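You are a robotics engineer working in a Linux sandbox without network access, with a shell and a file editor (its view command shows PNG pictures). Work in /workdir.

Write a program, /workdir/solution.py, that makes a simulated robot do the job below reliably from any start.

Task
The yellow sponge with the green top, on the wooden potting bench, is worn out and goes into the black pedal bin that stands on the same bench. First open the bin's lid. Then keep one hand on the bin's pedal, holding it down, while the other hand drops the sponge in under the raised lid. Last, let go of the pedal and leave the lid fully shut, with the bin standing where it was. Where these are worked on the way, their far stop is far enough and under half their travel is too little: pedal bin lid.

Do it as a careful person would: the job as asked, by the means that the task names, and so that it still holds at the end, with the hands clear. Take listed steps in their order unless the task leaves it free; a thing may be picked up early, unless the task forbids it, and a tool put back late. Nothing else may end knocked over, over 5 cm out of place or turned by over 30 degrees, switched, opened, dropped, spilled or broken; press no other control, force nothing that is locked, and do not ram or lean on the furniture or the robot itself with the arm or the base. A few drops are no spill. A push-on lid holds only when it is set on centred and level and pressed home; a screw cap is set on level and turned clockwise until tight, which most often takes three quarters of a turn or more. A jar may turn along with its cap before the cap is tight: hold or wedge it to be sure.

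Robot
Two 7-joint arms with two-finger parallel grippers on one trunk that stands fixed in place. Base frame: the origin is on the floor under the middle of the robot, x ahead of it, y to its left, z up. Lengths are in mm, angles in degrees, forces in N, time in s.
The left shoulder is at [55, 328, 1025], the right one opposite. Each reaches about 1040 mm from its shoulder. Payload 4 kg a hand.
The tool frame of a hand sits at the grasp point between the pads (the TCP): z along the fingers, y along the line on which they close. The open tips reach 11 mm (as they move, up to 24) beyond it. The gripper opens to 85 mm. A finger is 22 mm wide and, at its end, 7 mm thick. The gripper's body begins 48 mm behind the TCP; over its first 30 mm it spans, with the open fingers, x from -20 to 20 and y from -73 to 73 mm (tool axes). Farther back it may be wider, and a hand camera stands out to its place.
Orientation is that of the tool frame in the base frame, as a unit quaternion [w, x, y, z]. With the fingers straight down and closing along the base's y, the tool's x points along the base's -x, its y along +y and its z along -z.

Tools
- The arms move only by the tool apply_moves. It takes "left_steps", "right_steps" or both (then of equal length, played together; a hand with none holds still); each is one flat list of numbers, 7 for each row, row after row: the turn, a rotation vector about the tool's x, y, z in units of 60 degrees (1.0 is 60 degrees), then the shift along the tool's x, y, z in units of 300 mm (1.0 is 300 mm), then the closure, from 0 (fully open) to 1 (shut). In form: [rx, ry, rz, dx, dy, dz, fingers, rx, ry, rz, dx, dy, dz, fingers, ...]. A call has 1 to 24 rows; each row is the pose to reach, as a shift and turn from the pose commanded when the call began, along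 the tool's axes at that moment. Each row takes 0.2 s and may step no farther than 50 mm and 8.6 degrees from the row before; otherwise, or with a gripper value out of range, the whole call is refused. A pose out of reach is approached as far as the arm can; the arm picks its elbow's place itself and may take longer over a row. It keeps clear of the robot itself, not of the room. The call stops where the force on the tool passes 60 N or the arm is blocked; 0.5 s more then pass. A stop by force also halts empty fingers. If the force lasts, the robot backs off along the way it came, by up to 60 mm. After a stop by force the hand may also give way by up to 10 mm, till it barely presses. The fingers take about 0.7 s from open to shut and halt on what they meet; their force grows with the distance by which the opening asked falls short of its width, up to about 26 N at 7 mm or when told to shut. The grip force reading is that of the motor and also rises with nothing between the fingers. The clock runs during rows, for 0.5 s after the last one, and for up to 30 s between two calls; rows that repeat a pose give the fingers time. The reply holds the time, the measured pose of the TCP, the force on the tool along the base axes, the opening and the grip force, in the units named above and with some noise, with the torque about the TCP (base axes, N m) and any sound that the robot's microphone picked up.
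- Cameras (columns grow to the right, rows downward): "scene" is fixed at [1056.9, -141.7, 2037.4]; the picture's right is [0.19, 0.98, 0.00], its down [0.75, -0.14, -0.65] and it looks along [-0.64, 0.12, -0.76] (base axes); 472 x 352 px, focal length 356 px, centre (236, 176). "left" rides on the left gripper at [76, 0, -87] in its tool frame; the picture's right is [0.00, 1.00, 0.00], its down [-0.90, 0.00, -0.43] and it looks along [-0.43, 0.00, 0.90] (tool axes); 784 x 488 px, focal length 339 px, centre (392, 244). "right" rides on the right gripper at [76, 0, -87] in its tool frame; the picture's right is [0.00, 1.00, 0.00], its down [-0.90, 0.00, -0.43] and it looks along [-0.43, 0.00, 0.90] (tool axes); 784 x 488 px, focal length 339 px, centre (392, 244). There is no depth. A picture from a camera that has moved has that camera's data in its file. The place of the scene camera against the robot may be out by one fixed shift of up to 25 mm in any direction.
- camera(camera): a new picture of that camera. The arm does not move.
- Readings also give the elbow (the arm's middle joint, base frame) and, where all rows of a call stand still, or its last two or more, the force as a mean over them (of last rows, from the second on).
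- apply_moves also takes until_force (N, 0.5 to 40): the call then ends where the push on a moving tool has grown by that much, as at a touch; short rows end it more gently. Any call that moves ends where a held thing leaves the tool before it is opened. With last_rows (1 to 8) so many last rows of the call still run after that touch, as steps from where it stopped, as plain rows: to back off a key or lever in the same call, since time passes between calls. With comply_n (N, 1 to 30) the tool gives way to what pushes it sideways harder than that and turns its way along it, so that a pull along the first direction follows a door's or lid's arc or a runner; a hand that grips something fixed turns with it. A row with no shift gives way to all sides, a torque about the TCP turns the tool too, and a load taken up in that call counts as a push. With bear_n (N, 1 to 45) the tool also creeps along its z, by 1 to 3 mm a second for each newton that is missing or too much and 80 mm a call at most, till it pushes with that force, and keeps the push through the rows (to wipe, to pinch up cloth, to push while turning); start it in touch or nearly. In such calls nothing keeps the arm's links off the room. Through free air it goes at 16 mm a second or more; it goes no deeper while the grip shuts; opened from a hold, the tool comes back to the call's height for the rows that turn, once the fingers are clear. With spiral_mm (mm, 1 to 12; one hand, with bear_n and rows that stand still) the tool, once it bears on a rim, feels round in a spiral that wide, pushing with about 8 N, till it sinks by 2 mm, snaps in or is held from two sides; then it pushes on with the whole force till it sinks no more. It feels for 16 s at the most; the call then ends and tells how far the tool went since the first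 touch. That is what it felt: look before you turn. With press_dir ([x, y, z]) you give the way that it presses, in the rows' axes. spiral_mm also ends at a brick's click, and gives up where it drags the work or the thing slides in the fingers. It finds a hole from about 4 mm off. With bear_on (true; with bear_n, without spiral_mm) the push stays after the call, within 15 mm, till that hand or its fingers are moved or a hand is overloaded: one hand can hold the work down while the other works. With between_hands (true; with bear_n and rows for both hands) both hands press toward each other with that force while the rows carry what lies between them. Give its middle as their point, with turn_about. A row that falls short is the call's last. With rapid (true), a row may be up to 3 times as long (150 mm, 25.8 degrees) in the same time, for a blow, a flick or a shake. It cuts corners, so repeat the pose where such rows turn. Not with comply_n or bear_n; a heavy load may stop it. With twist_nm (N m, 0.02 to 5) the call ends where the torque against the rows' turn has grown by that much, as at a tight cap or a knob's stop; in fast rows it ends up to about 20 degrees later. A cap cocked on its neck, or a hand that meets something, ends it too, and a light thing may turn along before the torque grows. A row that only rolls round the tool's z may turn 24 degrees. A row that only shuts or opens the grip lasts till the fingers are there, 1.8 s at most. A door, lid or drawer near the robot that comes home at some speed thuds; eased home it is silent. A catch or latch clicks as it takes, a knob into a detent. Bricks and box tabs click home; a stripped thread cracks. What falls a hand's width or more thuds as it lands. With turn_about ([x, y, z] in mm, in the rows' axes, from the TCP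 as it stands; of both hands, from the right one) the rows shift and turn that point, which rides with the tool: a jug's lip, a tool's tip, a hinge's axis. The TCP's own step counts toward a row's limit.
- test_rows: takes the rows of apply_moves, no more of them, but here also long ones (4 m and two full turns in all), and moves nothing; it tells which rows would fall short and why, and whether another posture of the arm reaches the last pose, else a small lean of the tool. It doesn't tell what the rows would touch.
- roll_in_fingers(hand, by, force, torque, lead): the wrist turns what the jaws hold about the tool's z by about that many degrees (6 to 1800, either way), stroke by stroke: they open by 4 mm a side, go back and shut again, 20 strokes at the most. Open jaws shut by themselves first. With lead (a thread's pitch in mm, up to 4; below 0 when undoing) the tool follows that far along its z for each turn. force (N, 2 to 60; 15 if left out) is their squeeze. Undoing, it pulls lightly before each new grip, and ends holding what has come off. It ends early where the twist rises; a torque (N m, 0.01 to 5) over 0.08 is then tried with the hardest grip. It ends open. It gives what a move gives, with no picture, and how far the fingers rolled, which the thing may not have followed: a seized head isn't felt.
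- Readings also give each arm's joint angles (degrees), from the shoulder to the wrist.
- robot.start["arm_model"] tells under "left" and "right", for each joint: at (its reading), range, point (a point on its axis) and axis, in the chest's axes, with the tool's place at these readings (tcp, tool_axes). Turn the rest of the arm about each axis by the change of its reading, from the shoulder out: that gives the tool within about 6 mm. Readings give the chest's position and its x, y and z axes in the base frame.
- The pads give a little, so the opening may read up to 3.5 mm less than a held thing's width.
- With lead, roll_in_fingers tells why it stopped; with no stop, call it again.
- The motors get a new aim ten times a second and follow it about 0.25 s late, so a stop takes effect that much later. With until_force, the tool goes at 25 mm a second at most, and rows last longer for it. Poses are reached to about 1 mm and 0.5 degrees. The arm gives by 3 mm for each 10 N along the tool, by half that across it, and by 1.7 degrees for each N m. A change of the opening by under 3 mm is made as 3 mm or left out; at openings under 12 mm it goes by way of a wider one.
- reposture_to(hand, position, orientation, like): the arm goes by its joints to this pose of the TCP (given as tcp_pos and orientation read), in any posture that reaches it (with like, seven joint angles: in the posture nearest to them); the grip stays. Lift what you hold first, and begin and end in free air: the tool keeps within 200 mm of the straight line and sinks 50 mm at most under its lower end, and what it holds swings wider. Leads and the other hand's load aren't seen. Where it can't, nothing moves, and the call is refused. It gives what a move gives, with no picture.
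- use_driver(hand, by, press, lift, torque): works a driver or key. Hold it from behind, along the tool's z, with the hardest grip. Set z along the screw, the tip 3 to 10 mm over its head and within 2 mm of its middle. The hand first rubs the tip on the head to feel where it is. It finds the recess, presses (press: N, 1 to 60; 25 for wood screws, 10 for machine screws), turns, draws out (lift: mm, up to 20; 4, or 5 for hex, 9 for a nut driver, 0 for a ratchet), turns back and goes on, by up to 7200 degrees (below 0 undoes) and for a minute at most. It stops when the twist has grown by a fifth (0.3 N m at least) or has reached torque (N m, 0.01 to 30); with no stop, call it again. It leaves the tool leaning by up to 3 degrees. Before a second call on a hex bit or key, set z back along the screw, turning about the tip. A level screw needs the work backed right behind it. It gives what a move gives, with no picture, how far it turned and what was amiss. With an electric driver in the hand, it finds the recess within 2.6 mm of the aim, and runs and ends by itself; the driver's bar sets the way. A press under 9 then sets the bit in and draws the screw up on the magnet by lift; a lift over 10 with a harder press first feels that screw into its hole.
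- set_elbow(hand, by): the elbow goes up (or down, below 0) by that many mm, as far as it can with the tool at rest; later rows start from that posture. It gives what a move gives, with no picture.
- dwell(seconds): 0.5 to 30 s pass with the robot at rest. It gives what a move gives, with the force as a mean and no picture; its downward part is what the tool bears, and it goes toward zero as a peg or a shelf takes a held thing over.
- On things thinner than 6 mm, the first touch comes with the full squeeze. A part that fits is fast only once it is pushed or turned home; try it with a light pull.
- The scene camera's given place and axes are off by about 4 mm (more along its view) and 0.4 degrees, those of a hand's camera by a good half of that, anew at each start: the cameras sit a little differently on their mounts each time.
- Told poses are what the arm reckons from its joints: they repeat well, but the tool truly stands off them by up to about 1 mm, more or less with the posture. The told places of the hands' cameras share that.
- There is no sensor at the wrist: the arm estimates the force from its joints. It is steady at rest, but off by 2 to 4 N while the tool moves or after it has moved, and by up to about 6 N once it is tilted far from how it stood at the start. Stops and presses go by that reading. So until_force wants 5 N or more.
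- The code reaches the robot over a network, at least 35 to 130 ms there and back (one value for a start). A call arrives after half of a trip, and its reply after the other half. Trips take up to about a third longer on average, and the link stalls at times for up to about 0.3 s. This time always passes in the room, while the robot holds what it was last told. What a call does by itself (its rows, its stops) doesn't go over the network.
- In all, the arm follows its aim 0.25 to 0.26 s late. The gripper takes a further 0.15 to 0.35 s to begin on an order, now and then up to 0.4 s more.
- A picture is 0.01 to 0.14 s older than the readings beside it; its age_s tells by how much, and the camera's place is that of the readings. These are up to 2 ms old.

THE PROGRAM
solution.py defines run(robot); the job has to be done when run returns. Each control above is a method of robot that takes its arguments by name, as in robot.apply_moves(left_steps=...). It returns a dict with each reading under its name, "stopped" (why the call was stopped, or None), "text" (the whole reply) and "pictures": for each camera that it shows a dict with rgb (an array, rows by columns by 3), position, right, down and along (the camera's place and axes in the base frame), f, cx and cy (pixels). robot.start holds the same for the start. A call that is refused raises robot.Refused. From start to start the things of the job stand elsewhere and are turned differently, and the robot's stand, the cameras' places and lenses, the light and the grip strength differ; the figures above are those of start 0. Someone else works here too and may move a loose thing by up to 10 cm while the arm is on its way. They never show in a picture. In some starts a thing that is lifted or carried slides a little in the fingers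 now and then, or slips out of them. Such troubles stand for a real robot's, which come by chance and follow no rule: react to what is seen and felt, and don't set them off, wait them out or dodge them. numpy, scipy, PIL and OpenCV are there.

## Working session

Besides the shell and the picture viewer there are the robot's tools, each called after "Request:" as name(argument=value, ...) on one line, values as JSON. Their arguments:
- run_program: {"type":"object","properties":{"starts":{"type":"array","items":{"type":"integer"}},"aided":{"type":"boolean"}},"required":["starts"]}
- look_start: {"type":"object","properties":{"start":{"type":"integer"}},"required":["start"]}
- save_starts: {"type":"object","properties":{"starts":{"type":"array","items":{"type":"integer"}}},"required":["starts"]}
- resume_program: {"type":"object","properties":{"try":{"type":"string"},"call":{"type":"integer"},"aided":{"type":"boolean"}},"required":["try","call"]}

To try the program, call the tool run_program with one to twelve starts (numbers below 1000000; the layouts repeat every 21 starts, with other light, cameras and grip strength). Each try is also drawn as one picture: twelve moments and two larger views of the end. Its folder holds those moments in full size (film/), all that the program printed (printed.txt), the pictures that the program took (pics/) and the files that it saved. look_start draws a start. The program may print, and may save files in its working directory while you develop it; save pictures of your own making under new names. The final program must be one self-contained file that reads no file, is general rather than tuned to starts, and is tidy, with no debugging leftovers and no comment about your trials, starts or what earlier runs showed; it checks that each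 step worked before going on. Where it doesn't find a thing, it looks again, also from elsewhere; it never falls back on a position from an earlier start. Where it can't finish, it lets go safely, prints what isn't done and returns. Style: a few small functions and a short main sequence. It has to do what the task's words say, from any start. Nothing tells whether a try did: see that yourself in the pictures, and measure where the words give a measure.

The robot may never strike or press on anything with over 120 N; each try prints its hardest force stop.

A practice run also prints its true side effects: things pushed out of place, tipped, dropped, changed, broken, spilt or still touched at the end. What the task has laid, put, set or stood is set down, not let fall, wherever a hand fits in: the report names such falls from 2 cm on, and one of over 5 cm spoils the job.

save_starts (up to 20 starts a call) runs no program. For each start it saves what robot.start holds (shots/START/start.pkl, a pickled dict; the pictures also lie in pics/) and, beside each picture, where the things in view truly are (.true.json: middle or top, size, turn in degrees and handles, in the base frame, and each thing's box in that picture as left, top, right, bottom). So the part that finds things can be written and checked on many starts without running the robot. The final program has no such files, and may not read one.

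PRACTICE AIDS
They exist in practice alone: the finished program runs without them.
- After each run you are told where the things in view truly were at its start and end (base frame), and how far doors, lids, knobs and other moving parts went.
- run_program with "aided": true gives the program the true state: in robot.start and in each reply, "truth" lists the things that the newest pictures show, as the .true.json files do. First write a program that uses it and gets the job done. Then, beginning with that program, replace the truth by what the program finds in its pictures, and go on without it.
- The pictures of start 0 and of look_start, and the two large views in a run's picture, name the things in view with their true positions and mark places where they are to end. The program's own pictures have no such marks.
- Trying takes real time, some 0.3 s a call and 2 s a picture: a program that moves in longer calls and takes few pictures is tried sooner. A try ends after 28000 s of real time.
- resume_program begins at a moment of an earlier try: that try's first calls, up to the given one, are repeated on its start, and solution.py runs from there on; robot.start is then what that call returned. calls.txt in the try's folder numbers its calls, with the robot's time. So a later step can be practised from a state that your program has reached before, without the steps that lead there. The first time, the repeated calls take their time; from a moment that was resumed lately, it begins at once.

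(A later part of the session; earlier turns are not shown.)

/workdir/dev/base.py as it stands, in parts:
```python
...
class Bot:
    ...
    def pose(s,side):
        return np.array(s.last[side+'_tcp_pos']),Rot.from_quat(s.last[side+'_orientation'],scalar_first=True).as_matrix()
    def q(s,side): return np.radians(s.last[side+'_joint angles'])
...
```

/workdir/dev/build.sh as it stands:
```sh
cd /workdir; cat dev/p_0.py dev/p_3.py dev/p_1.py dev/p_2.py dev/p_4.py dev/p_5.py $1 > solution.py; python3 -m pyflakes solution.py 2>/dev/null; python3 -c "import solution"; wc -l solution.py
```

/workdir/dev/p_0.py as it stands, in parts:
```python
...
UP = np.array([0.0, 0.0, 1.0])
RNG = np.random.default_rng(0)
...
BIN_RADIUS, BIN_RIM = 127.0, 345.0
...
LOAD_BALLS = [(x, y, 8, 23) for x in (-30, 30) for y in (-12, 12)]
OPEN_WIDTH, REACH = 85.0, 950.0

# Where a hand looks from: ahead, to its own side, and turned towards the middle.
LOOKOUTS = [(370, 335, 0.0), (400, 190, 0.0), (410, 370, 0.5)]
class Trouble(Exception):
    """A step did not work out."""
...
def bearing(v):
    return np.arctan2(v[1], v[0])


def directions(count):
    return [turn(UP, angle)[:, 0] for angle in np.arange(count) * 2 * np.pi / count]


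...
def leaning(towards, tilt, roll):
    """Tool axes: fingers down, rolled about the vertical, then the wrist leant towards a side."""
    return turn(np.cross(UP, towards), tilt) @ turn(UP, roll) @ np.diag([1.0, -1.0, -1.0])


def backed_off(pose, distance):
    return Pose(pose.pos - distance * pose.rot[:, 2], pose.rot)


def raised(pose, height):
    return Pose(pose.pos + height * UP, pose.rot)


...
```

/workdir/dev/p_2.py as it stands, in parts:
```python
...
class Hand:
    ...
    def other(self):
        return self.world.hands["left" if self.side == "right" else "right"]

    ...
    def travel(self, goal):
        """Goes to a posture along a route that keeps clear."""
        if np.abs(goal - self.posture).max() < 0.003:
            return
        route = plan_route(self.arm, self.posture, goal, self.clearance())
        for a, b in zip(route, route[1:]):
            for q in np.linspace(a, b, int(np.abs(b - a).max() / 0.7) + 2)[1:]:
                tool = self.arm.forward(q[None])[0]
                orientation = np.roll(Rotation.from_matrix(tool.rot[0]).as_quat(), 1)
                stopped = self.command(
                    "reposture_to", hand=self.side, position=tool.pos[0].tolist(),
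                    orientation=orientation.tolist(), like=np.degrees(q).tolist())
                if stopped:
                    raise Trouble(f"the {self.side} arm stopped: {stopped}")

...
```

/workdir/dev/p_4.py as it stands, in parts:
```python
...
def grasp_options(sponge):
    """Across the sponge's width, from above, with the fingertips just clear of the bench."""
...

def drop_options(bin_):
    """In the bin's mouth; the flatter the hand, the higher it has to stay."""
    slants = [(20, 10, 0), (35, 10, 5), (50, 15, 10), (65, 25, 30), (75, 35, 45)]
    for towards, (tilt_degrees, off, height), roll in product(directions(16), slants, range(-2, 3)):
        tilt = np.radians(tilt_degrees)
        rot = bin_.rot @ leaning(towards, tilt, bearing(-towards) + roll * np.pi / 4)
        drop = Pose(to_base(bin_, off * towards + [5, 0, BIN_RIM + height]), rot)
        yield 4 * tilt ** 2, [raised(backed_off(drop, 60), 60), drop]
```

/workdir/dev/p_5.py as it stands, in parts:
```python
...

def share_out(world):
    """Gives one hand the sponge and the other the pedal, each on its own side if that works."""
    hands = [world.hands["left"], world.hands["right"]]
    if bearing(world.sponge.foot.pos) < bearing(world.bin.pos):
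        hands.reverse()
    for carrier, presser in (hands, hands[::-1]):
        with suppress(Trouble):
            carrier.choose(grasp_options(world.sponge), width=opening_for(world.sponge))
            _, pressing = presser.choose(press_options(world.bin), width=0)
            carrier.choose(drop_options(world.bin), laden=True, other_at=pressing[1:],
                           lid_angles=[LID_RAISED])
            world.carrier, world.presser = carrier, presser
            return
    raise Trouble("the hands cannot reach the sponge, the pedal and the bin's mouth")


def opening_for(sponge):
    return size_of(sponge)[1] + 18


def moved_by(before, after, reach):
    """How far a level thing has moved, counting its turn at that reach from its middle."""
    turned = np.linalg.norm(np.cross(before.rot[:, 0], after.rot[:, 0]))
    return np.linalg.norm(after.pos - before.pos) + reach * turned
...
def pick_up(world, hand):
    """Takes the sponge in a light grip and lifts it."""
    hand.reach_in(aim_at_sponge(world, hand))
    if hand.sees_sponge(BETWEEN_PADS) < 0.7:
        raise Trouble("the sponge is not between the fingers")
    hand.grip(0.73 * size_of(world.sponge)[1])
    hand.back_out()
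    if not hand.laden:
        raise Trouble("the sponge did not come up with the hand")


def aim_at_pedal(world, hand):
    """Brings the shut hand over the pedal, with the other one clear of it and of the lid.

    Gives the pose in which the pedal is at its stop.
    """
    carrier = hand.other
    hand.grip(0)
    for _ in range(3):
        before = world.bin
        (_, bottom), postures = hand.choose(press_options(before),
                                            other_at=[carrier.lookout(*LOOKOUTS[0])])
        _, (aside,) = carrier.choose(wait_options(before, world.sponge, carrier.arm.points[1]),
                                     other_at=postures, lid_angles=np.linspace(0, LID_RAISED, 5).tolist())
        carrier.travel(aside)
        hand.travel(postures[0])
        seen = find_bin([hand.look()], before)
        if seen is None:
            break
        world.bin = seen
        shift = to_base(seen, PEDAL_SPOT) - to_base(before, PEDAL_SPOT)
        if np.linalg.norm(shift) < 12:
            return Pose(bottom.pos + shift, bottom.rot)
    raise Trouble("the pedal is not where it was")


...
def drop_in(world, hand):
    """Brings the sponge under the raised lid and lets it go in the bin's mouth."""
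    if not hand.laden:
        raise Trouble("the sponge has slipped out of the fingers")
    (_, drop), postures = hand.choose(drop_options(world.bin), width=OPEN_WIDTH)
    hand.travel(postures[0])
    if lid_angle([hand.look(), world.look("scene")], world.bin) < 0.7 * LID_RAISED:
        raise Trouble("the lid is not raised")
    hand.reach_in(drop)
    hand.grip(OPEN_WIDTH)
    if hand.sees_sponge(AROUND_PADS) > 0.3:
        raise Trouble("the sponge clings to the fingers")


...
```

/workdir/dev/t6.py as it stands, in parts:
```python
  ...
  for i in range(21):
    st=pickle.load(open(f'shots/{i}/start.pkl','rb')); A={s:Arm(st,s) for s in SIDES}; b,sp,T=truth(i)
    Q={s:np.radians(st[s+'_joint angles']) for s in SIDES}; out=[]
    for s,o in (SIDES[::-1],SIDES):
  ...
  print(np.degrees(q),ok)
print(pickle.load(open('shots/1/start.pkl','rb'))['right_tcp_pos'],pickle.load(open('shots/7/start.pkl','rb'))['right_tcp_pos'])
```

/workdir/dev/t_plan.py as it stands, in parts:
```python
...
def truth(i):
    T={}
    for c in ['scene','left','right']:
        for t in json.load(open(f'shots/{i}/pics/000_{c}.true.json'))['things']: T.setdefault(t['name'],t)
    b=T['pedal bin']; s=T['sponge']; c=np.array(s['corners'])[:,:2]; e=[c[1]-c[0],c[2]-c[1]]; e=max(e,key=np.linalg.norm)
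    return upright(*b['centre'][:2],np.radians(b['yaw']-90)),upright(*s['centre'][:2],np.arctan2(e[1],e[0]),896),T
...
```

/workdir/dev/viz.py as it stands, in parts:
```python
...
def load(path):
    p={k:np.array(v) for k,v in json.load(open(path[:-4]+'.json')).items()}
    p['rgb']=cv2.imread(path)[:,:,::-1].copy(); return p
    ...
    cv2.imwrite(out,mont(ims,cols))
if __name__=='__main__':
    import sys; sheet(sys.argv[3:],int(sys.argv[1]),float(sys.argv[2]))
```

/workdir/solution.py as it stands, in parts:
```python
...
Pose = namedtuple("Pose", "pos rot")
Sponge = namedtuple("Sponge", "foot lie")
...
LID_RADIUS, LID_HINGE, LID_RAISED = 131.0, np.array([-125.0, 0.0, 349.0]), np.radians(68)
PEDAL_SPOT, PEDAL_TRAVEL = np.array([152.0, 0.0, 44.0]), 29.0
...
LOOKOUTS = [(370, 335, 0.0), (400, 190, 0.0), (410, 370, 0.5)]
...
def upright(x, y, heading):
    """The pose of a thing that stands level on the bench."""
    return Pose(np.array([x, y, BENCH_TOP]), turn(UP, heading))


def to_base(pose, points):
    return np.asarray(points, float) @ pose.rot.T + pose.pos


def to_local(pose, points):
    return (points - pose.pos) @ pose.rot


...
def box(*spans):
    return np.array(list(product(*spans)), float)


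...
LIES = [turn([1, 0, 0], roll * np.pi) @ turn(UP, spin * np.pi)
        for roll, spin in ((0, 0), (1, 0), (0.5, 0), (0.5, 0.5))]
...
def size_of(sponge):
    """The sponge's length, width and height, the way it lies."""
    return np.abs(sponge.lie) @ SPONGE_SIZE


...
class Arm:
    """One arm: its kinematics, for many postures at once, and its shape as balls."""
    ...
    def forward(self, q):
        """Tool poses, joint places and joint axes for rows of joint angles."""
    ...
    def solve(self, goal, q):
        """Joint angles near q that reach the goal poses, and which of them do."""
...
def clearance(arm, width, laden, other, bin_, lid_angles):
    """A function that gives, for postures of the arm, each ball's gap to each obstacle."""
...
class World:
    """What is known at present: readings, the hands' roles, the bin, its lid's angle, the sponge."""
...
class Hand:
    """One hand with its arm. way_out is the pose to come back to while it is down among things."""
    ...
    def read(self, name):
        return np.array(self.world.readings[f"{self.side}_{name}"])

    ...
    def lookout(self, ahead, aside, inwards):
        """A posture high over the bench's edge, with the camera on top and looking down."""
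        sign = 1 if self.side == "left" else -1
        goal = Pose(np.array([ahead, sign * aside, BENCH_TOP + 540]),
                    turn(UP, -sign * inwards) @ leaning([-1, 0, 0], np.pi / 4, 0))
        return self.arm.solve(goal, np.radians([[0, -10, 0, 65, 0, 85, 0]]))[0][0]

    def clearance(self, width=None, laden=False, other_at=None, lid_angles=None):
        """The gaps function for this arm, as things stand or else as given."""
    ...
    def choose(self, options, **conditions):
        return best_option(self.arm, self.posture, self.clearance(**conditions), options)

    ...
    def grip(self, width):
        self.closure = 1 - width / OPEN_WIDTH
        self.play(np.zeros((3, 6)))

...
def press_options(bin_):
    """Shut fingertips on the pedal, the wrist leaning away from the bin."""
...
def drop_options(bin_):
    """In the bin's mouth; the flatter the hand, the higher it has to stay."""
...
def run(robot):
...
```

Request:
run_program(starts=[42,45,46,56,58,60,62])

```text
start 42: the program ran to its end; ended at 125 s after 65 calls; force stops 0; side effects: none; picture: runs/013_start42/film.png
truly, at the start (base frame, mm): pedal bin lid middle [671.0, -32.0, 1243.0], turned to -0.0 degrees (shut 0.0, open 94.0); pedal middle [673.0, -181.0, 919.0], turned to -0.0 degrees (shut 0.0, open 6.0); sponge middle [592.0, 158.0, 896.0]; pedal bin middle [671.0, -31.0, 1052.0], turned 1.0 degrees; torn cardboard piece middle [632.0, 369.0, 886.0], turned 0.0 degrees; kitchen scale tare button middle [644.0, 435.0, 899.0], slid to -0.0 (shut 0.0, open 2.0); curved rim offcut middle [641.0, -206.0, 882.0], turned 0.0 degrees
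truly, at the end (base frame, mm): pedal bin lid middle [671.0, -32.0, 1243.0], turned to -0.0 degrees (shut 0.0, open 94.0); pedal middle [673.0, -181.0, 919.0], turned to -0.0 degrees (shut 0.0, open 6.0); pedal bin middle [671.0, -31.0, 1052.0], turned 1.0 degrees
truly, parts that move: pedal bin lid turns from 0 (shut) to 94 (open) degrees: -0 at the start, -0 to 68.2 on the way, -0 at the end; pedal turns from 0 (shut) to 6 (open) degrees: -0 at the start, -0 to 6.5 on the way, -0 at the end; kitchen scale tare button slides from 0 (shut) to 2 (open) mm: -0 at the start, -0 to -0 on the way, -0 at the end; right potting bench drawer slides from 0 (shut) to 385 (open) mm: -0 at the start, -0 to -0 on the way, -0 at the end; desk fan vanes turns from 0 (shut) to 180 (open) degrees: 0 at the start, 0 to 0 on the way, 0 at the end; desk fan speed dial turns from 0 (shut) to 120 (open) degrees: 0 at the start, 0 to 0 on the way, 0 at the end
Trouble: the hands cannot reach the sponge, the pedal and the bin's mouth.
Done: the sponge is in the bin and the lid is shut.

start 45: the program ran to its end; ended at 104 s after 55 calls; force stops 0; side effects: none; picture: runs/013_start45/film.png
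truly, at the start (base frame, mm): pedal bin lid middle [608.0, -221.0, 1243.0], turned to -0.0 degrees (shut 0.0, open 94.0); pedal middle [614.0, -72.0, 919.0], turned to -0.0 degrees (shut 0.0, open 6.0); sponge middle [560.0, -7.0, 896.0]; pedal bin middle [608.0, -222.0, 1052.0], turned 178.0 degrees; curved rim offcut middle [541.0, -456.0, 882.0], turned 0.0 degrees; kitchen scale middle [630.0, 240.0, 889.0], turned -90.0 degrees; torn cardboard piece middle [532.0, 119.0, 886.0], turned 0.0 degrees; soil scoop middle [620.0, 480.0, 901.0], turned -10.0 degrees
truly, at the end (base frame, mm): pedal bin lid middle [608.0, -221.0, 1243.0], turned to -0.0 degrees (shut 0.0, open 94.0); pedal middle [614.0, -72.0, 919.0], turned to -0.0 degrees (shut 0.0, open 6.0); pedal bin middle [608.0, -222.0, 1052.0], turned 178.0 degrees
truly, parts that move: pedal bin lid turns from 0 (shut) to 94 (open) degrees: -0 at the start, -0 to 68.2 on the way, -0 at the end; pedal turns from 0 (shut) to 6 (open) degrees: -0 at the start, -0 to 6.5 on the way, -0 at the end; kitchen scale tare button slides from 0 (shut) to 2 (open) mm: -0 at the start, -0 to -0 on the way, -0 at the end; small spray bottle trigger turns from 0 (shut) to 20 (open) degrees: -0 at the start, -0 to -0 on the way, -0 at the end; desk fan speed dial turns from 0 (shut) to 120 (open) degrees: 0 at the start, 0 to 0 on the way, 0 at the end; desk fan vanes turns from 0 (shut) to 180 (open) degrees: 0 at the start, 0 to 0 on the way, 0 at the end
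Done: the sponge is in the bin and the lid is shut.

start 46: the program ran to its end; ended at 95 s after 50 calls; force stops 0; side effects: none; picture: runs/013_start46/film.png
truly, at the start (base frame, mm): pedal bin lid middle [679.0, -170.0, 1243.0], turned to -0.0 degrees (shut 0.0, open 94.0); pedal middle [530.0, -170.0, 919.0], turned to -0.0 degrees (shut 0.0, open 6.0); sponge middle [527.0, 19.0, 896.0]; pedal bin middle [680.0, -170.0, 1052.0], turned -90.0 degrees; curved rim offcut middle [541.0, -406.0, 882.0], turned 0.0 degrees; kitchen scale tare button middle [544.0, 235.0, 899.0], slid to -0.0 (shut 0.0, open 2.0); torn cardboard piece middle [532.0, 169.0, 886.0], turned 0.0 degrees; kitchen scale middle [630.0, 290.0, 889.0], turned -90.0 degrees; soil scoop middle [620.0, 530.0, 901.0], turned -10.0 degrees
truly, at the end (base frame, mm): pedal bin lid middle [679.0, -170.0, 1243.0], turned to -0.0 degrees (shut 0.0, open 94.0); pedal middle [530.0, -170.0, 919.0], turned to -0.0 degrees (shut 0.0, open 6.0); pedal bin middle [680.0, -170.0, 1052.0], turned -90.0 degrees
truly, parts that move: pedal bin lid turns from 0 (shut) to 94 (open) degrees: -0 at the start, -0 to 68.2 on the way, -0 at the end; pedal turns from 0 (shut) to 6 (open) degrees: -0 at the start, -0 to 6.5 on the way, -0 at the end; kitchen scale tare button slides from 0 (shut) to 2 (open) mm: -0 at the start, -0 to -0 on the way, -0 at the end; desk fan vanes turns from 0 (shut) to 180 (open) degrees: 0 at the start, 0 to 0 on the way, 0 at the end; right potting bench drawer slides from 0 (shut) to 385 (open) mm: -0 at the start, -0 to -0 on the way, -0 at the end; desk fan speed dial turns from 0 (shut) to 120 (open) degrees: 0 at the start, 0 to 0 on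 the way, 0 at the end
Done: the sponge is in the bin and the lid is shut.

start 56: the program ran to its end; ended at 110 s after 56 calls; force stops 0; side effects: none; picture: runs/013_start56/film.png
truly, at the start (base frame, mm): pedal bin lid middle [683.0, -125.0, 1243.0], turned to -0.0 degrees (shut 0.0, open 94.0); pedal middle [536.0, -103.0, 919.0], turned to -0.0 degrees (shut 0.0, open 6.0); sponge middle [651.0, 105.0, 896.0]; pedal bin middle [684.0, -125.0, 1052.0], turned -98.0 degrees; kitchen scale tare button middle [644.0, 335.0, 899.0], slid to -0.0 (shut 0.0, open 2.0); curved rim offcut middle [641.0, -306.0, 882.0], turned 0.0 degrees; torn cardboard piece middle [632.0, 269.0, 886.0], turned 0.0 degrees; kitchen scale middle [730.0, 390.0, 889.0], turned -90.0 degrees
truly, at the end (base frame, mm): pedal bin lid middle [683.0, -125.0, 1243.0], turned to -0.0 degrees (shut 0.0, open 94.0); pedal middle [536.0, -103.0, 919.0], turned to -0.0 degrees (shut 0.0, open 6.0); pedal bin middle [684.0, -125.0, 1052.0], turned -98.0 degrees
truly, parts that move: pedal bin lid turns from 0 (shut) to 94 (open) degrees: -0 at the start, -0 to 68.2 on the way, -0 at the end; pedal turns from 0 (shut) to 6 (open) degrees: -0 at the start, -0 to 6.5 on the way, -0 at the end; kitchen scale tare button slides from 0 (shut) to 2 (open) mm: -0 at the start, -0 to -0 on the way, -0 at the end; small spray bottle trigger turns from 0 (shut) to 20 (open) degrees: -0 at the start, -0 to -0 on the way, -0 at the end; right potting bench drawer slides from 0 (shut) to 385 (open) mm: -0 at the start, -0 to -0 on the way, -0 at the end; desk fan vanes turns from 0 (shut) to 180 (open) degrees: 0 at the start, 0 to 0 on the way, 0 at the end; desk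 fan speed dial turns from 0 (shut) to 120 (open) degrees: 0 at the start, 0 to 0 on the way, 0 at the end
Done: the sponge is in the bin and the lid is shut.

start 58: the program ran to its end; ended at 104 s after 53 calls; force stops 0; side effects: none; picture: runs/013_start58/film.png
truly, at the start (base frame, mm): pedal bin lid middle [729.0, -120.0, 1243.0], turned to -0.0 degrees (shut 0.0, open 94.0); pedal middle [580.0, -120.0, 919.0], turned to -0.0 degrees (shut 0.0, open 6.0); sponge middle [535.0, 37.0, 896.0]; pedal bin middle [730.0, -120.0, 1052.0], turned -90.0 degrees; kitchen scale tare button middle [594.0, 285.0, 899.0], slid to -0.0 (shut 0.0, open 2.0); curved rim offcut middle [591.0, -356.0, 882.0], turned 0.0 degrees; torn cardboard piece middle [582.0, 219.0, 886.0], turned 0.0 degrees; kitchen scale middle [680.0, 340.0, 889.0], turned -90.0 degrees; soil scoop middle [670.0, 580.0, 901.0], turned -10.0 degrees
truly, at the end (base frame, mm): pedal bin lid middle [729.0, -120.0, 1243.0], turned to -0.0 degrees (shut 0.0, open 94.0); pedal middle [580.0, -120.0, 919.0], turned to -0.0 degrees (shut 0.0, open 6.0); pedal bin middle [730.0, -120.0, 1052.0], turned -90.0 degrees
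truly, parts that move: pedal bin lid turns from 0 (shut) to 94 (open) degrees: -0 at the start, -0 to 68.2 on the way, -0 at the end; pedal turns from 0 (shut) to 6 (open) degrees: -0 at the start, -0 to 6.5 on the way, -0 at the end; kitchen scale tare button slides from 0 (shut) to 2 (open) mm: -0 at the start, -0 to -0 on the way, -0 at the end; desk fan vanes turns from 0 (shut) to 180 (open) degrees: 0 at the start, 0 to 0 on the way, 0 at the end; desk fan speed dial turns from 0 (shut) to 120 (open) degrees: 0 at the start, 0 to 0 on the way, 0 at the end
Done: the sponge is in the bin and the lid is shut.

start 60: the program ran to its end; ended at 102 s after 53 calls; force stops 0; side effects: none; picture: runs/013_start60/film.png
truly, at the start (base frame, mm): pedal bin lid middle [672.0, -159.0, 1243.0], turned to -0.0 degrees (shut 0.0, open 94.0); pedal middle [526.0, -129.0, 919.0], turned to -0.0 degrees (shut 0.0, open 6.0); sponge middle [626.0, 77.0, 896.0]; pedal bin middle [673.0, -159.0, 1052.0], turned -101.0 degrees; curved rim offcut middle [641.0, -406.0, 882.0], turned 0.0 degrees; kitchen scale tare button middle [644.0, 235.0, 899.0], slid to -0.0 (shut 0.0, open 2.0); torn cardboard piece middle [632.0, 169.0, 886.0], turned 0.0 degrees; kitchen scale middle [730.0, 290.0, 889.0], turned -90.0 degrees
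truly, at the end (base frame, mm): pedal bin lid middle [672.0, -159.0, 1243.0], turned to -0.0 degrees (shut 0.0, open 94.0); pedal middle [526.0, -129.0, 919.0], turned to -0.0 degrees (shut 0.0, open 6.0); pedal bin middle [673.0, -159.0, 1052.0], turned -101.0 degrees
truly, parts that move: pedal bin lid turns from 0 (shut) to 94 (open) degrees: -0 at the start, -0 to 68.2 on the way, -0 at the end; pedal turns from 0 (shut) to 6 (open) degrees: -0 at the start, -0 to 6.5 on the way, -0 at the end; kitchen scale tare button slides from 0 (shut) to 2 (open) mm: -0 at the start, -0 to -0 on the way, -0 at the end; right potting bench drawer slides from 0 (shut) to 385 (open) mm: -0 at the start, -0 to -0 on the way, -0 at the end; desk fan vanes turns from 0 (shut) to 180 (open) degrees: 0 at the start, 0 to 0 on the way, 0 at the end
Done: the sponge is in the bin and the lid is shut.

start 62: the program ran to its end; ended at 104 s after 55 calls; force stops 0; side effects: none; picture: runs/013_start62/film.png
truly, at the start (base frame, mm): pedal bin lid middle [729.0, -120.0, 1243.0], turned to -0.0 degrees (shut 0.0, open 94.0); pedal middle [580.0, -120.0, 919.0], turned to -0.0 degrees (shut 0.0, open 6.0); sponge middle [604.0, 98.0, 896.0]; pedal bin middle [730.0, -120.0, 1052.0], turned -90.0 degrees; kitchen scale tare button middle [594.0, 285.0, 899.0], slid to -0.0 (shut 0.0, open 2.0); curved rim offcut middle [591.0, -356.0, 882.0], turned 0.0 degrees; torn cardboard piece middle [582.0, 219.0, 886.0], turned 0.0 degrees; kitchen scale middle [680.0, 340.0, 889.0], turned -90.0 degrees; soil scoop middle [670.0, 580.0, 901.0], turned -10.0 degrees
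truly, at the end (base frame, mm): pedal bin lid middle [729.0, -120.0, 1243.0], turned to -0.0 degrees (shut 0.0, open 94.0); pedal middle [580.0, -120.0, 919.0], turned to -0.0 degrees (shut 0.0, open 6.0); pedal bin middle [730.0, -120.0, 1052.0], turned -90.0 degrees
truly, parts that move: pedal bin lid turns from 0 (shut) to 94 (open) degrees: -0 at the start, -0 to 68.2 on the way, -0 at the end; pedal turns from 0 (shut) to 6 (open) degrees: -0 at the start, -0 to 6.5 on the way, -0 at the end; kitchen scale tare button slides from 0 (shut) to 2 (open) mm: -0 at the start, -0 to -0 on the way, -0 at the end; small spray bottle trigger turns from 0 (shut) to 20 (open) degrees: -0 at the start, -0 to -0 on the way, -0 at the end; desk fan vanes turns from 0 (shut) to 180 (open) degrees: 0 at the start, 0 to 0 on the way, 0 at the end; right potting bench drawer slides from 0 (shut) to 385 (open) mm: -0 at the start, -0 to -0 on the way, -0 at the end; desk fan speed dial turns from 0 (shut) to 120 (open) degrees: 0 at the start, 0 to 0 on the way, 0 at the end
Done: the sponge is in the bin and the lid is shut.
```

View /workdir/runs/013_start42/film.png

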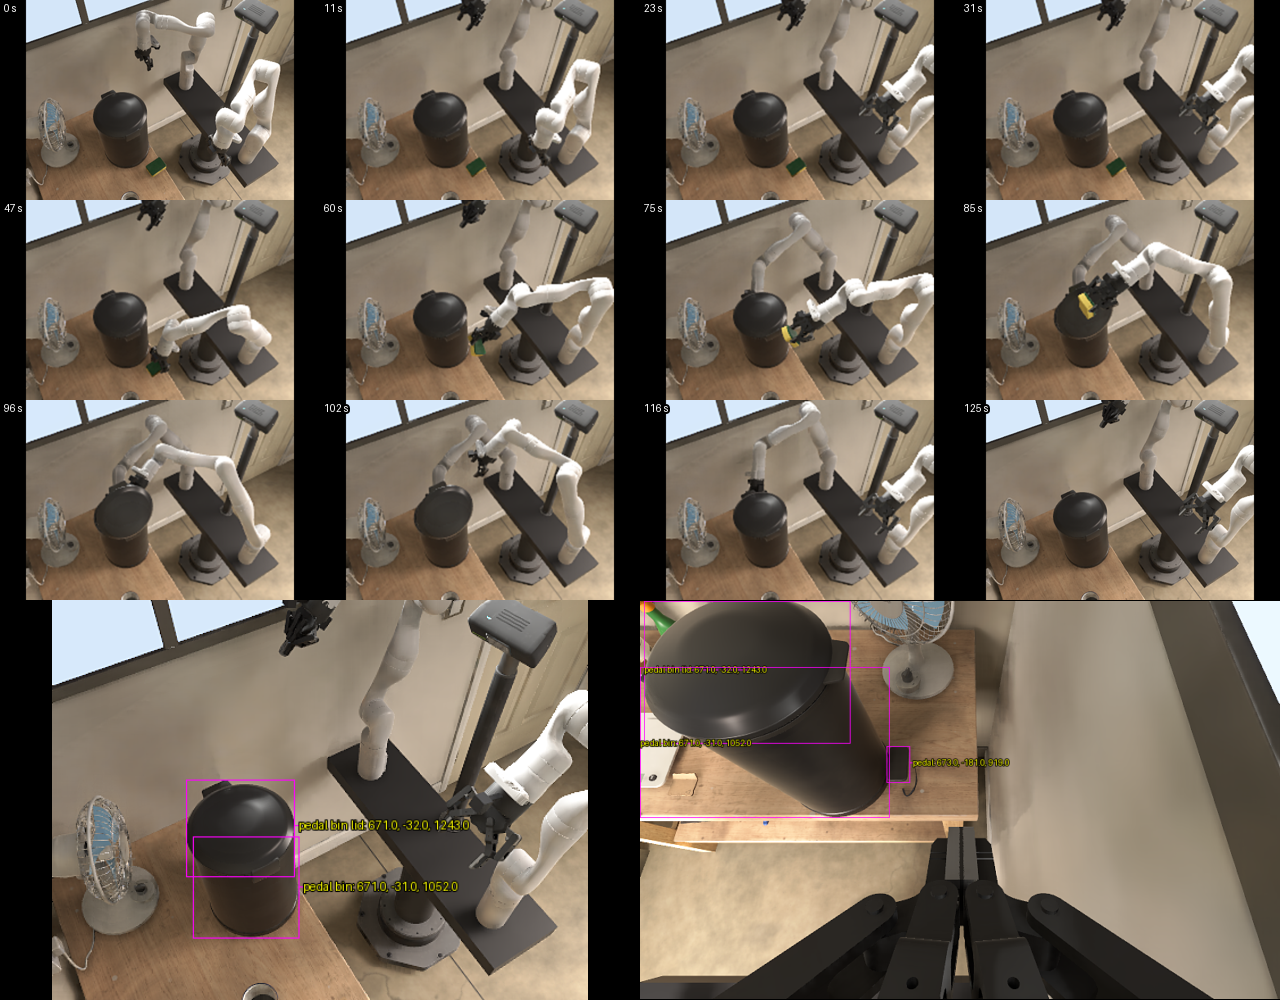

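```bash
cd /workdir; cp solution.py dev/old/solution_013.py; ls runs/013_start42 runs/013_start42/pics | head -60 | tr '\n' ' '; cat runs/013_start42/calls.txt | awk '{printf "%s:%s:%s ", $1,$2,substr($4,1,3)}'
```

```text
runs/013_start42: calls.txt film film.png pics printed.txt solution.py  runs/013_start42/pics: 000_left.json 000_left.png 000_right.json 000_right.png 000_scene.json 000_scene.png 014_right.json 014_right.png 015_left.json 015_left.png 018_right.json 018_right.png 019_left.json 019_left.png 027_left.json 027_left.png 030_left.json 030_left.png 043_right.json 043_right.png 056_left.json 056_left.png 057_scene.json 057_scene.png 061_left.json 061_left.png 078_right.json 078_right.png 079_left.json 079_left.png 082_right.json 082_right.png 083_left.json 083_left.png 1:2.9:rep 2:5.5:rep 3:8.1:rep 4:10.7:rep 5:13.1:rep 6:15.0:rep 7:17.6:rep 8:20.2:rep 9:22.8:rep 10:22.9:cam 11:22.9:cam 12:26.3:rep 13:27.1:rep 14:27.1:cam 15:27.2:cam 16:30.7:app 17:33.5:rep 18:35.9:rep 19:38.4:rep 20:40.8:rep 21:40.8:cam 22:46.9:app 23:46.9:cam 24:49.2:app 25:51.0:app 26:53.3:app 27:57.5:rep 28:59.9:rep 29:62.4:rep 30:64.9:rep 31:67.4:rep 32:69.7:rep 33:69.8:cam 34:74.6:app 35:77.6:app 36:78.4:app 37:79.1:app 38:79.9:app 39:83.3:rep 40:85.3:rep 41:87.3:rep 42:89.5:rep 43:89.5:cam 44:89.6:cam 45:94.0:app 46:95.8:app 47:95.8:cam 48:98.0:app 49:100.4:rep 50:102.2:rep 51:104.5:rep 52:106.8:rep 53:109.4:app 54:114.2:app 55:115.9:app 56:118.2:rep 57:120.6:rep 58:121.3:rep 59:122.8:rep 60:122.9:cam 61:123.0:cam 62:123.8:rep 63:124.5:rep 64:124.6:cam 65:124.7:cam 
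```

```bash
cd /workdir; cat > dev/mock.py <<'E'
import sys,pickle,json,time,traceback,collections
import numpy as np
sys.path.insert(0,'/workdir'); import solution as S
from solution import *
def truth(i):
    T={}
    for c in ['scene','left','right']:
        for t in json.load(open(f'shots/{i}/pics/000_{c}.true.json'))['things']: T.setdefault(t['name'],t)
    b=T['pedal bin']; s=T['sponge']; c=np.array(s['corners'])[:,:2]; e=max([c[1]-c[0],c[2]-c[1]],key=np.linalg.norm)
    return np.array([*b['centre'][:2],np.radians(b['yaw']-90)]),np.array([*s['centre'][:2],np.arctan2(e[1],e[0])]),T
class Mock:
    class Refused(Exception): pass
    def __init__(s,i,b,sp,lie=0):
        s.start=pickle.load(open(f'shots/{i}/start.pkl','rb')); s.b,s.sp,s.lie=b,sp,lie
        s.A={k:Arm(s.start,k) for k in('left','right')}; s.q={k:np.radians(s.start[k+'_joint angles']) for k in s.A}; s.w={k:85. for k in s.A}; s.n=0; s.gone=False; s.log=[]; s.path=[]
    def reply(s):
        r={'stopped':None}; s.n+=1
        for k,A in s.A.items():
            t=A.forward(s.q[k][None])[0]; bottom=to_base(upright(*s.b),PEDAL_SPOT)
            tip=t.pos[0]+23*t.rot[0][:,2]
            r.update({k+'_tcp_pos':t.pos[0],k+'_orientation':np.roll(Rotation.from_matrix(t.rot[0]).as_quat(),1),k+'_joint angles':np.degrees(s.q[k]),k+'_width':s.w[k],k+'_gripper_force':7. if 15<s.w[k]<46 else 0.,k+'_contact_force':[0,0,12. if s.w[k]<1 and tip[2]<915 else 0]})
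            if 15<s.w[k]<46: s.path.append(t.pos[0])
        return r
    def reposture_to(s,hand,position,orientation,like): s.q[hand]=np.radians(like); return s.reply()
    def apply_moves(s,**k):
        h='left' if 'left_steps' in k else 'right'; row=np.array(k[h+'_steps'][-7:]); A=s.A[h]; t=A.forward(s.q[h][None])[0]
        g=Pose(t.pos+t.rot[0]@row[3:6]*300,t.rot@Rotation.from_rotvec(row[:3]*60,degrees=True).as_matrix())
        if s.w[h]<1: g.pos[0,2]=max(g.pos[0,2],900-23*g.rot[0][2,2])
        s.q[h]=A.solve(g,s.q[h][None])[0][0]; w=85*(1-row[6])
        if w==85 and s.w[h]<46 and g.pos[0,2]>1200: s.gone=True
        s.w[h]=w; return s.reply()
def trial(i,b,sp,seed,lie=0):
    m=Mock(i,b,sp,lie); S.RNG=np.random.default_rng(seed); rng=np.random.default_rng(seed); eb=rng.normal(0,[2,2,.015]); es=rng.normal(0,[2.5,2.5,.01])
    S.World.look=lambda *a:None; S.find_bin=lambda v,near=None:upright(*(b+eb+rng.normal(0,[1,1,.005]))); S.find_sponge=lambda v,near=None:None if m.gone else Sponge(upright(*(sp+es+rng.normal(0,[1,1,.005]))),S.LIES[lie])
    S.lid_angle=lambda v,b:LID_RAISED if min(m.w.values())<1 and not m.gone else 0; S.outline_contrast=lambda *a:1
    S.Hand.sees_sponge=lambda h,z:1 if z is S.BETWEEN_PADS else 0
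    S.print=lambda t:m.log.append(t[:34]+(''.join('@'+f.name for f in traceback.extract_tb(sys.exc_info()[2])[2:3]) if sys.exc_info()[2] else ''))
    t0=time.time(); S.run(m); return m,time.time()-t0
if __name__=='__main__':
    for i in map(int,sys.argv[2:]):
        b,sp,T=truth(i); out=[]
        for seed in range(int(sys.argv[1])):
            m,dt=trial(i,b,sp,seed); out.append(f'{m.n}/{dt:.0f}s'+(str(m.log) if len(m.log)>1 or 'Done' not in m.log[0] else ''))
        print(i,*out,flush=True)
E
export OMP_NUM_THREADS=1 OPENBLAS_NUM_THREADS=1; (python3 dev/mock.py 3 0 1 2 3 4 5 6 7 8 9 > /tmp/a.txt 2>&1 &  python3 dev/mock.py 3 10 11 12 13 14 15 16 17 18 19 20 > /tmp/b.txt 2>&1; wait); cat /tmp/a.txt /tmp/b.txt
```

```text
0 38/6s['Trouble: the hands cannot reach th@share_out', 'Done: the sponge is in the bin and'] 37/5s 40/5s
1 33/4s 36/3s 38/5s
2 36/3s 38/3s 38/3s
3 37/4s 36/4s 37/4s
4 34/5s 39/5s 39/5s
5 36/3s 38/3s 38/3s
6 39/6s 43/6s 40/5s
7 36/4s 36/4s 36/4s
8 38/5s 42/6s 39/4s
9 38/3s 41/3s 40/3s
10 37/4s 39/3s 39/5s
11 38/5s 40/4s 38/5s
12 35/3s 36/3s 36/3s
13 32/4s 35/4s 33/4s
14 39/5s 40/5s 39/5s
15 39/3s 38/3s 41/4s
16 36/3s 37/3s 37/3s
17 38/5s 37/4s 37/4s
18 36/5s 37/5s 37/5s
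19 36/3s 39/3s 39/3s
20 38/3s 38/3s 38/3s
```

```bash
cd /workdir; cat > dev/t13.py <<'E'
exec(open('dev/mock.py').read().split("if __name__")[0])
np.set_printoptions(precision=0,suppress=True,linewidth=200)
for i in (0,8):
  b,sp,T=truth(i)
  for seed in range(6):
    S.RNG=np.random.default_rng(seed); m=Mock(i,b,sp); w=World(m); 
    for k,h in w.hands.items(): m.q[k]=h.lookout(*LOOKOUTS[0])
    w.readings.update(m.reply()); w.bin=upright(*b); w.sponge=Sponge(upright(*sp),LIES[0]); L,R=w.hands['left'],w.hands['right']; out=[]
    try:
        P,qp=R.choose(press_options(w.bin),width=0); out+=['press',np.degrees(qp[1]),R.clearance(width=0)(np.array(qp)).reshape(2,-1,8).min((0,1)),R.arm.forward(qp[1][None])[1][0,3]]
        P,qd=L.choose(drop_options(w.bin),laden=True,other_at=qp[1:],lid_angles=[LID_RAISED]); out+=['drop',L.clearance(laden=True,other_at=qp[1:],lid_angles=[LID_RAISED])(np.array(qd)).reshape(2,-1,9).min((0,1)),np.degrees(np.arccos(-P[1].rot[2,2])).round()]
    except Trouble: out+=['FAIL']
    print(i,*out)
E
python3 dev/t13.py
```

```text
0 press [ 17.  36.  25.  96. -65.  44. -42.] [ 40. 215.  56. 856. 229.  83. 466.  16.] [ 299. -261. 1364.] drop [129. 108. 243. 332. 225. 114.  16.   4. 289.] 65.0
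0 press [ -2.  35.  -5.  95. -43.  32. -57.] [ 40. 255.  56. 856. 226.  83. 547.  16.] [ 299. -344. 1371.] drop [133.  65. 230. 335. 219. 119.  38.  15. 302.] 75.0
0 press [ 20.  37.  30.  96. -67.  46. -41.] [ 40. 210.  56. 856. 230.  83. 455.  16.] [ 300. -249. 1361.] drop [129. 104. 242. 333. 225. 106.   7.  15. 288.] 65.0
0 press [ -5.  35.  -9.  95. -39.  31. -60.] [ 40. 262.  56. 856. 226.  83. 557.  16.] [ 299. -354. 1370.] drop [131.  55. 230. 336. 218. 119.  48.  15. 302.] 75.0
0 press [ 15.  35.  21.  96. -62.  42. -44.] [ 40. 219.  56. 856. 229.  83. 477.  16.] [ 299. -273. 1367.] drop [129.  82. 243. 335. 222. 106.  22.  15. 288.] 65.0
0 press [ 13.  35.  19.  95. -61.  41. -45.] [ 40. 222.  56. 856. 228.  83. 483.  16.] [ 298. -280. 1368.] drop [127.  74. 243. 336. 222. 106.  26.  15. 288.] 65.0
8 press [  9.  36.  17.  87. -40.  48. -60.] [ 44. 247.  47. 897. 231.  55. 501.   6.] [ 304. -297. 1366.] drop [143. 109. 310. 312. 224. 123.  72.   5. 305.] 75.0
8 press [ 17.  45.  41.  77. -56.  73. -53.] [ 45. 259.   9. 862. 243.  40. 463.  15.] [ 350. -248. 1319.] drop [137. 155. 310. 308. 236. 123.  26.   5. 305.] 75.0
8 press [ 12.  43.  30.  77. -49.  69. -57.] [ 45. 262.   9. 889. 241.  40. 486.  15.] [ 344. -275. 1330.] drop [143.  67. 310. 317. 216. 123.  51.   5. 305.] 75.0
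8 press [ 24.  50.  57.  77. -67.  81. -49.] [ 45. 254.   9. 819. 246.  40. 431.  15.] [ 362. -205. 1290.] FAIL
8 press [ 12.  36.  21.  88. -43.  50. -58.] [ 44. 242.  47. 897. 232.  55. 489.   6.] [ 305. -285. 1364.] drop [140. 136. 310. 310. 230. 123.  60.   5. 305.] 75.0
8 press [ 25.  41.  45.  88. -59.  60. -48.] [ 44. 222.  47. 832. 235.  55. 428.   6.] [ 315. -218. 1341.] FAIL
```

```bash
cd /workdir; python3 - <<'E'
s=open('dev/p_5.py').read()
a=s.index('def share_out'); b=s.index('def opening_for')
s=s[:a]+'''def choose_press(world, hand):
    """A way to press the pedal that leaves the other arm room to reach the bin's mouth."""
    _, dropping = hand.other.choose(drop_options(world.bin), width=OPEN_WIDTH, laden=True,
                                    other_at=[STRAIGHT_UP], lid_angles=[LID_RAISED])
    return hand.choose(press_options(world.bin), width=0, other_at=dropping)


def share_out(world):
    """Gives one hand the sponge and the other the pedal, each on its own side if that works."""
    hands = [world.hands["left"], world.hands["right"]]
    if bearing(world.sponge.foot.pos) < bearing(world.bin.pos):
        hands.reverse()
    for carrier, presser in (hands, hands[::-1]):
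        with suppress(Trouble):
            carrier.choose(grasp_options(world.sponge), width=opening_for(world.sponge))
            choose_press(world, presser)
            world.carrier, world.presser = carrier, presser
            return
    raise Trouble("the hands cannot reach the sponge, the pedal and the bin's mouth")


'''+s[b:]
s=s.replace('''hand.choose(press_options(before),
                                            other_at=[carrier.lookout(*LOOKOUTS[0])])''','choose_press(world, hand)')
open('dev/p_5.py','w').write(s)
s=open('dev/p_0.py').read()
s=s.replace("OPEN_WIDTH, REACH = 85.0, 950.0\n","OPEN_WIDTH, REACH = 85.0, 950.0\nSTRAIGHT_UP = np.zeros(7)\n")
open('dev/p_0.py','w').write(s)
s=open('dev/p_2.py').read()
s=s.replace('''        if np.abs(goal - self.posture).max() < 0.003:
            return
''','')
open('dev/p_2.py','w').write(s)
s=open('dev/p_4.py').read()
a=s.index('def drop_options')
s=s[:a]+'''def drop_options(bin_):
    """In the bin's mouth; the flatter the hand, the higher it stays and the less far it reaches."""
    slants = [(20, 10, 0), (35, 10, 5), (50, 15, 15), (62, 25, 30), (75, 35, 50)]
    for towards, (tilt_degrees, off, height), roll, forward in product(
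            directions(16), slants, range(-2, 3), (0, 25)):
        tilt, place = np.radians(tilt_degrees), off * towards + [forward, 0, 0]
        if np.linalg.norm(place) < 46:
            rot = bin_.rot @ leaning(towards, tilt, bearing(-towards) + roll * np.pi / 4)
            drop = Pose(to_base(bin_, place + (BIN_RIM + height) * UP), rot)
            yield 4 * tilt ** 2 + forward / 25, [raised(backed_off(drop, 60), 60), drop]
'''
open('dev/p_4.py','w').write(s)
E
sh dev/build.sh
cat > dev/t13.py <<'E'
exec(open('dev/mock.py').read().split("if __name__")[0])
np.set_printoptions(precision=0,suppress=True,linewidth=200)
for i in map(int,sys.argv[1:]):
  b,sp,T=truth(i); out=[]
  for seed in range(5):
    S.RNG=np.random.default_rng(seed); m=Mock(i,b,sp); w=World(m); 
    for k,h in w.hands.items(): m.q[k]=h.lookout(*LOOKOUTS[0])
    w.readings.update(m.reply()); w.bin=upright(*(b+S.RNG.normal(0,[2,2,.02]))); w.sponge=Sponge(upright(*sp),LIES[0]); L,R=w.hands['left'],w.hands['right']
    try:
        P,qp=choose_press(w,R); g=R.clearance(width=0,other_at=[STRAIGHT_UP])(np.array(qp)).reshape(2,-1,8).min((0,1)); out+=['P%d,%d'%(g[:6].min(),g[7])]
        P,qd=L.choose(drop_options(w.bin),laden=True,other_at=qp[1:],lid_angles=[LID_RAISED]); g=L.clearance(laden=True,other_at=qp[1:],lid_angles=[LID_RAISED])(np.array(qd)).reshape(2,-1,9).min((0,1)); out+=['D%d,%d,t%d |'%(g[6],g[7],np.degrees(np.arccos(-P[1].rot[2,2]))+.5)]
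    except Trouble: out+=['FAIL |']
  print(i,*out,flush=True)
E
export OMP_NUM_THREADS=1 OPENBLAS_NUM_THREADS=1; (python3 dev/t13.py 0 1 2 3 4 6 7 8 9  > /tmp/a.txt 2>&1 &  python3 dev/t13.py 10 11 13 14 15 17 18 19 > /tmp/b.txt 2>&1; wait); cat /tmp/a.txt /tmp/b.txt
```

```text
783 solution.py
0 P39,16 D68,18,t75 | P39,16 D71,18,t75 | P39,16 D45,18,t75 | P39,16 D66,18,t75 | P39,16 D62,18,t75 |
1 P42,18 D164,25,t50 | P41,17 D140,25,t50 | P42,18 D170,25,t50 | P42,18 D174,25,t50 | P41,17 D138,25,t50 |
2 P42,18 D163,25,t50 | P42,18 D156,25,t50 | P42,18 D167,25,t50 | P42,18 D142,19,t62 | P42,18 D202,25,t50 |
3 P32,17 D80,25,t50 | P32,17 D84,25,t50 | P32,17 D79,25,t50 | P32,17 D78,25,t50 | P41,16 D96,25,t50 |
4 P42,18 D203,25,t50 | P41,17 D177,25,t50 | P41,17 D183,25,t50 | P41,17 D183,25,t50 | P41,17 D183,25,t50 |
6 P42,18 D203,25,t50 | P41,17 D177,25,t50 | P41,17 D183,25,t50 | P41,17 D183,25,t50 | P41,17 D183,25,t50 |
7 P32,17 D156,25,t50 | P32,17 D169,25,t50 | P32,17 D163,25,t50 | P32,17 D169,25,t50 | P39,16 D128,25,t50 |
8 P24,15 D87,12,t62 | P44,5 D83,19,t75 | P44,5 D64,12,t62 | P24,15 D43,19,t75 | P42,5 D58,12,t62 |
9 P42,18 D193,19,t62 | P41,17 D163,19,t62 | P41,17 D163,19,t62 | P41,17 D163,19,t62 | P41,17 D163,19,t62 |
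10 P42,18 D164,25,t50 | P41,17 D139,25,t50 | P42,18 D170,25,t50 | P42,18 D174,25,t50 | P41,17 D138,25,t50 |
11 P42,18 D176,25,t50 | P42,18 D176,25,t50 | P42,18 D176,25,t50 | P42,18 D176,25,t50 | P42,18 D176,25,t50 |
13 P41,17 D130,25,t50 | P32,17 D152,25,t50 | P32,17 D137,25,t50 | P32,17 D150,25,t50 | P41,17 D138,25,t50 |
14 P42,18 D176,25,t50 | P42,18 D176,25,t50 | P42,18 D174,25,t50 | P42,18 D175,25,t50 | P42,18 D176,25,t50 |
15 P41,17 D174,31,t35 | P42,18 D196,31,t35 | P42,18 D196,31,t35 | P42,18 D196,31,t35 | P42,18 D196,31,t35 |
17 P35,18 D127,19,t62 | P41,17 D77,19,t62 | P41,16 D85,19,t62 | P30,19 D60,19,t62 | P41,17 D127,19,t62 |
18 P42,18 D174,25,t50 | P42,18 D174,25,t50 | P42,18 D170,25,t50 | P42,18 D171,25,t50 | P42,18 D173,25,t50 |
19 P39,17 D176,18,t75 | P41,17 D141,18,t75 | P42,18 D184,18,t75 | P41,17 D141,18,t75 | P41,17 D141,18,t75 |
```

```bash
cd /workdir; python3 - <<'E'
s=open('dev/p_4.py').read()
a=s.index('def drop_options')
s=s[:a]+'''def drop_options(bin_):
    """In the bin's mouth, with neither finger under the sponge. A flatter hand stays higher."""
    slants = [(20, 10, 0), (35, 10, 5), (50, 15, 15), (62, 25, 30), (75, 35, 50)]
    for towards, (tilt_degrees, off, height), roll, forward in product(
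            directions(16), slants, np.radians([0, 30, -30, 60, -60]), (0, 25)):
        tilt, place = np.radians(tilt_degrees), off * towards + [forward, 0, 0]
        rot = bin_.rot @ leaning(towards, tilt, bearing(-towards) + roll)
        if np.linalg.norm(place) < 46 and abs(rot[2, 1]) < 0.55:
            drop = Pose(to_base(bin_, place + (BIN_RIM + height) * UP), rot)
            yield 4 * tilt ** 2 + forward / 25, [raised(backed_off(drop, 60), 60), drop]
'''
open('dev/p_4.py','w').write(s)
s=open('dev/p_5.py').read()
s=s.replace('''def opening_for(sponge):
    return size_of(sponge)[1] + 18
''','''def opening_for(sponge):
    return size_of(sponge)[1] + 18


def squeeze_for(sponge):
    return size_of(sponge)[1] * 0.73
''').replace("hand.grip(0.73 * size_of(world.sponge)[1])","hand.grip(squeeze_for(world.sponge))")
s=s.replace('''        raise Trouble("the sponge clings''','''        hand.grip(squeeze_for(world.sponge))
        raise Trouble("the sponge clings''')
open('dev/p_5.py','w').write(s)
E
sh dev/build.sh
cat > dev/t14.py <<'E'
exec(open('dev/mock.py').read().split("if __name__")[0])
np.set_printoptions(precision=0,suppress=True,linewidth=200)
rng=np.random.default_rng(int(sys.argv[1])); ok=0; N=int(sys.argv[3])
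for n in range(N):
    i=int(rng.integers(21)); b,sp,T=truth(i); lie=0
    while True:
        if sys.argv[2]=='moved':
            a=rng.uniform(0,2*np.pi); s2=sp+[*(rng.uniform(40,100)*np.array([np.cos(a),np.sin(a)])),rng.uniform(-.5,.5)]; b2=b; lie=int(rng.choice([0,0,2,3]))
        else:
            b2=np.array([rng.uniform(590,780),rng.uniform(-300,150),np.pi+rng.uniform(-1.75,1.75)]); a=np.pi+rng.uniform(-1.9,1.9); i=2
            s2=np.array([*(b2[:2]+rng.uniform(205,290)*np.array([np.cos(a),np.sin(a)])),rng.uniform(0,np.pi)])
        P=to_local(upright(*b2),to_base(upright(*s2),box(np.linspace(-45,45,7),np.linspace(-30,30,5),[0])))
        if np.hypot(P[:,0],P[:,1]).min()>140 and np.linalg.norm(P[:,:2]-np.clip(P[:,:2],[110,-45],[175,45]),axis=1).min()>12 and s2[1]>-380 and (s2[0]>480 or i==15): break
    m,dt=trial(i,b2,s2,n,lie); ok+='Done' in m.log[-1]
    if len(m.log)>1: print(i,lie,'bin',b2*[1,1,57.3],'sp',s2*[1,1,57.3],'local',to_local(upright(*b2),upright(*s2).pos)[:2],'gap %d'%(np.hypot(P[:,0],P[:,1]).min()-123),dict(collections.Counter(l[9:] for l in m.log)),flush=True)
print('ok',ok,N)
E
export OMP_NUM_THREADS=1 OPENBLAS_NUM_THREADS=1; python3 dev/t13.py 0 8 17 19; (python3 dev/t14.py 1 moved 50  > /tmp/a.txt 2>&1 &  python3 dev/t14.py 2 any 40 > /tmp/b.txt 2>&1; wait); cat /tmp/a.txt /tmp/b.txt
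```

```text
788 solution.py
0 P39,16 D52,18,t75 | P39,16 D57,18,t75 | P39,16 D74,18,t75 | P39,16 D54,18,t75 | P39,16 D62,18,t75 |
8 P24,15 D37,19,t75 | P44,5 D83,19,t75 | P44,5 D56,19,t75 | P41,5 D81,19,t75 | P42,5 D101,18,t75 |
17 P41,17 D100,19,t62 | P30,19 D70,19,t62 | P37,16 D86,19,t62 | P30,19 D83,19,t62 | P41,17 D86,19,t62 |
19 P41,17 D141,18,t75 | P39,17 D184,18,t75 | P41,17 D141,18,t75 | P41,17 D141,18,t75 | P41,17 D141,18,t75 |
ok 50 50
2 0 bin [ 717. -110.  207.] sp [ 771. -367.   70.] local [ 68. 254.] gap 86 {'the hands cannot reach th@share_out': 4, ' the sponge is not known ': 1}
2 0 bin [ 611. -291.  247.] sp [600. -48.  88.] local [-219. -107.] gap 74 {'the hands cannot reach th@share_out': 4, ' the sponge is not known ': 1}
2 0 bin [ 774. -280.  257.] sp [ 515. -340.   35.] local [ 117. -238.] gap 90 {'the hands cannot reach th@share_out': 4, ' the sponge is not known ': 1}
2 0 bin [ 707. -173.  275.] sp [489. -27. 132.] local [-163. -205.] gap 88 {'the hands cannot reach th@share_out': 4, ' the sponge is not known ': 1}
2 0 bin [672. -31. 278.] sp [ 727. -315.   44.] local [289.  14.] gap 117 {'the hands cannot reach th@share_out': 4, ' the sponge is not known ': 1}
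ok 35 40
```

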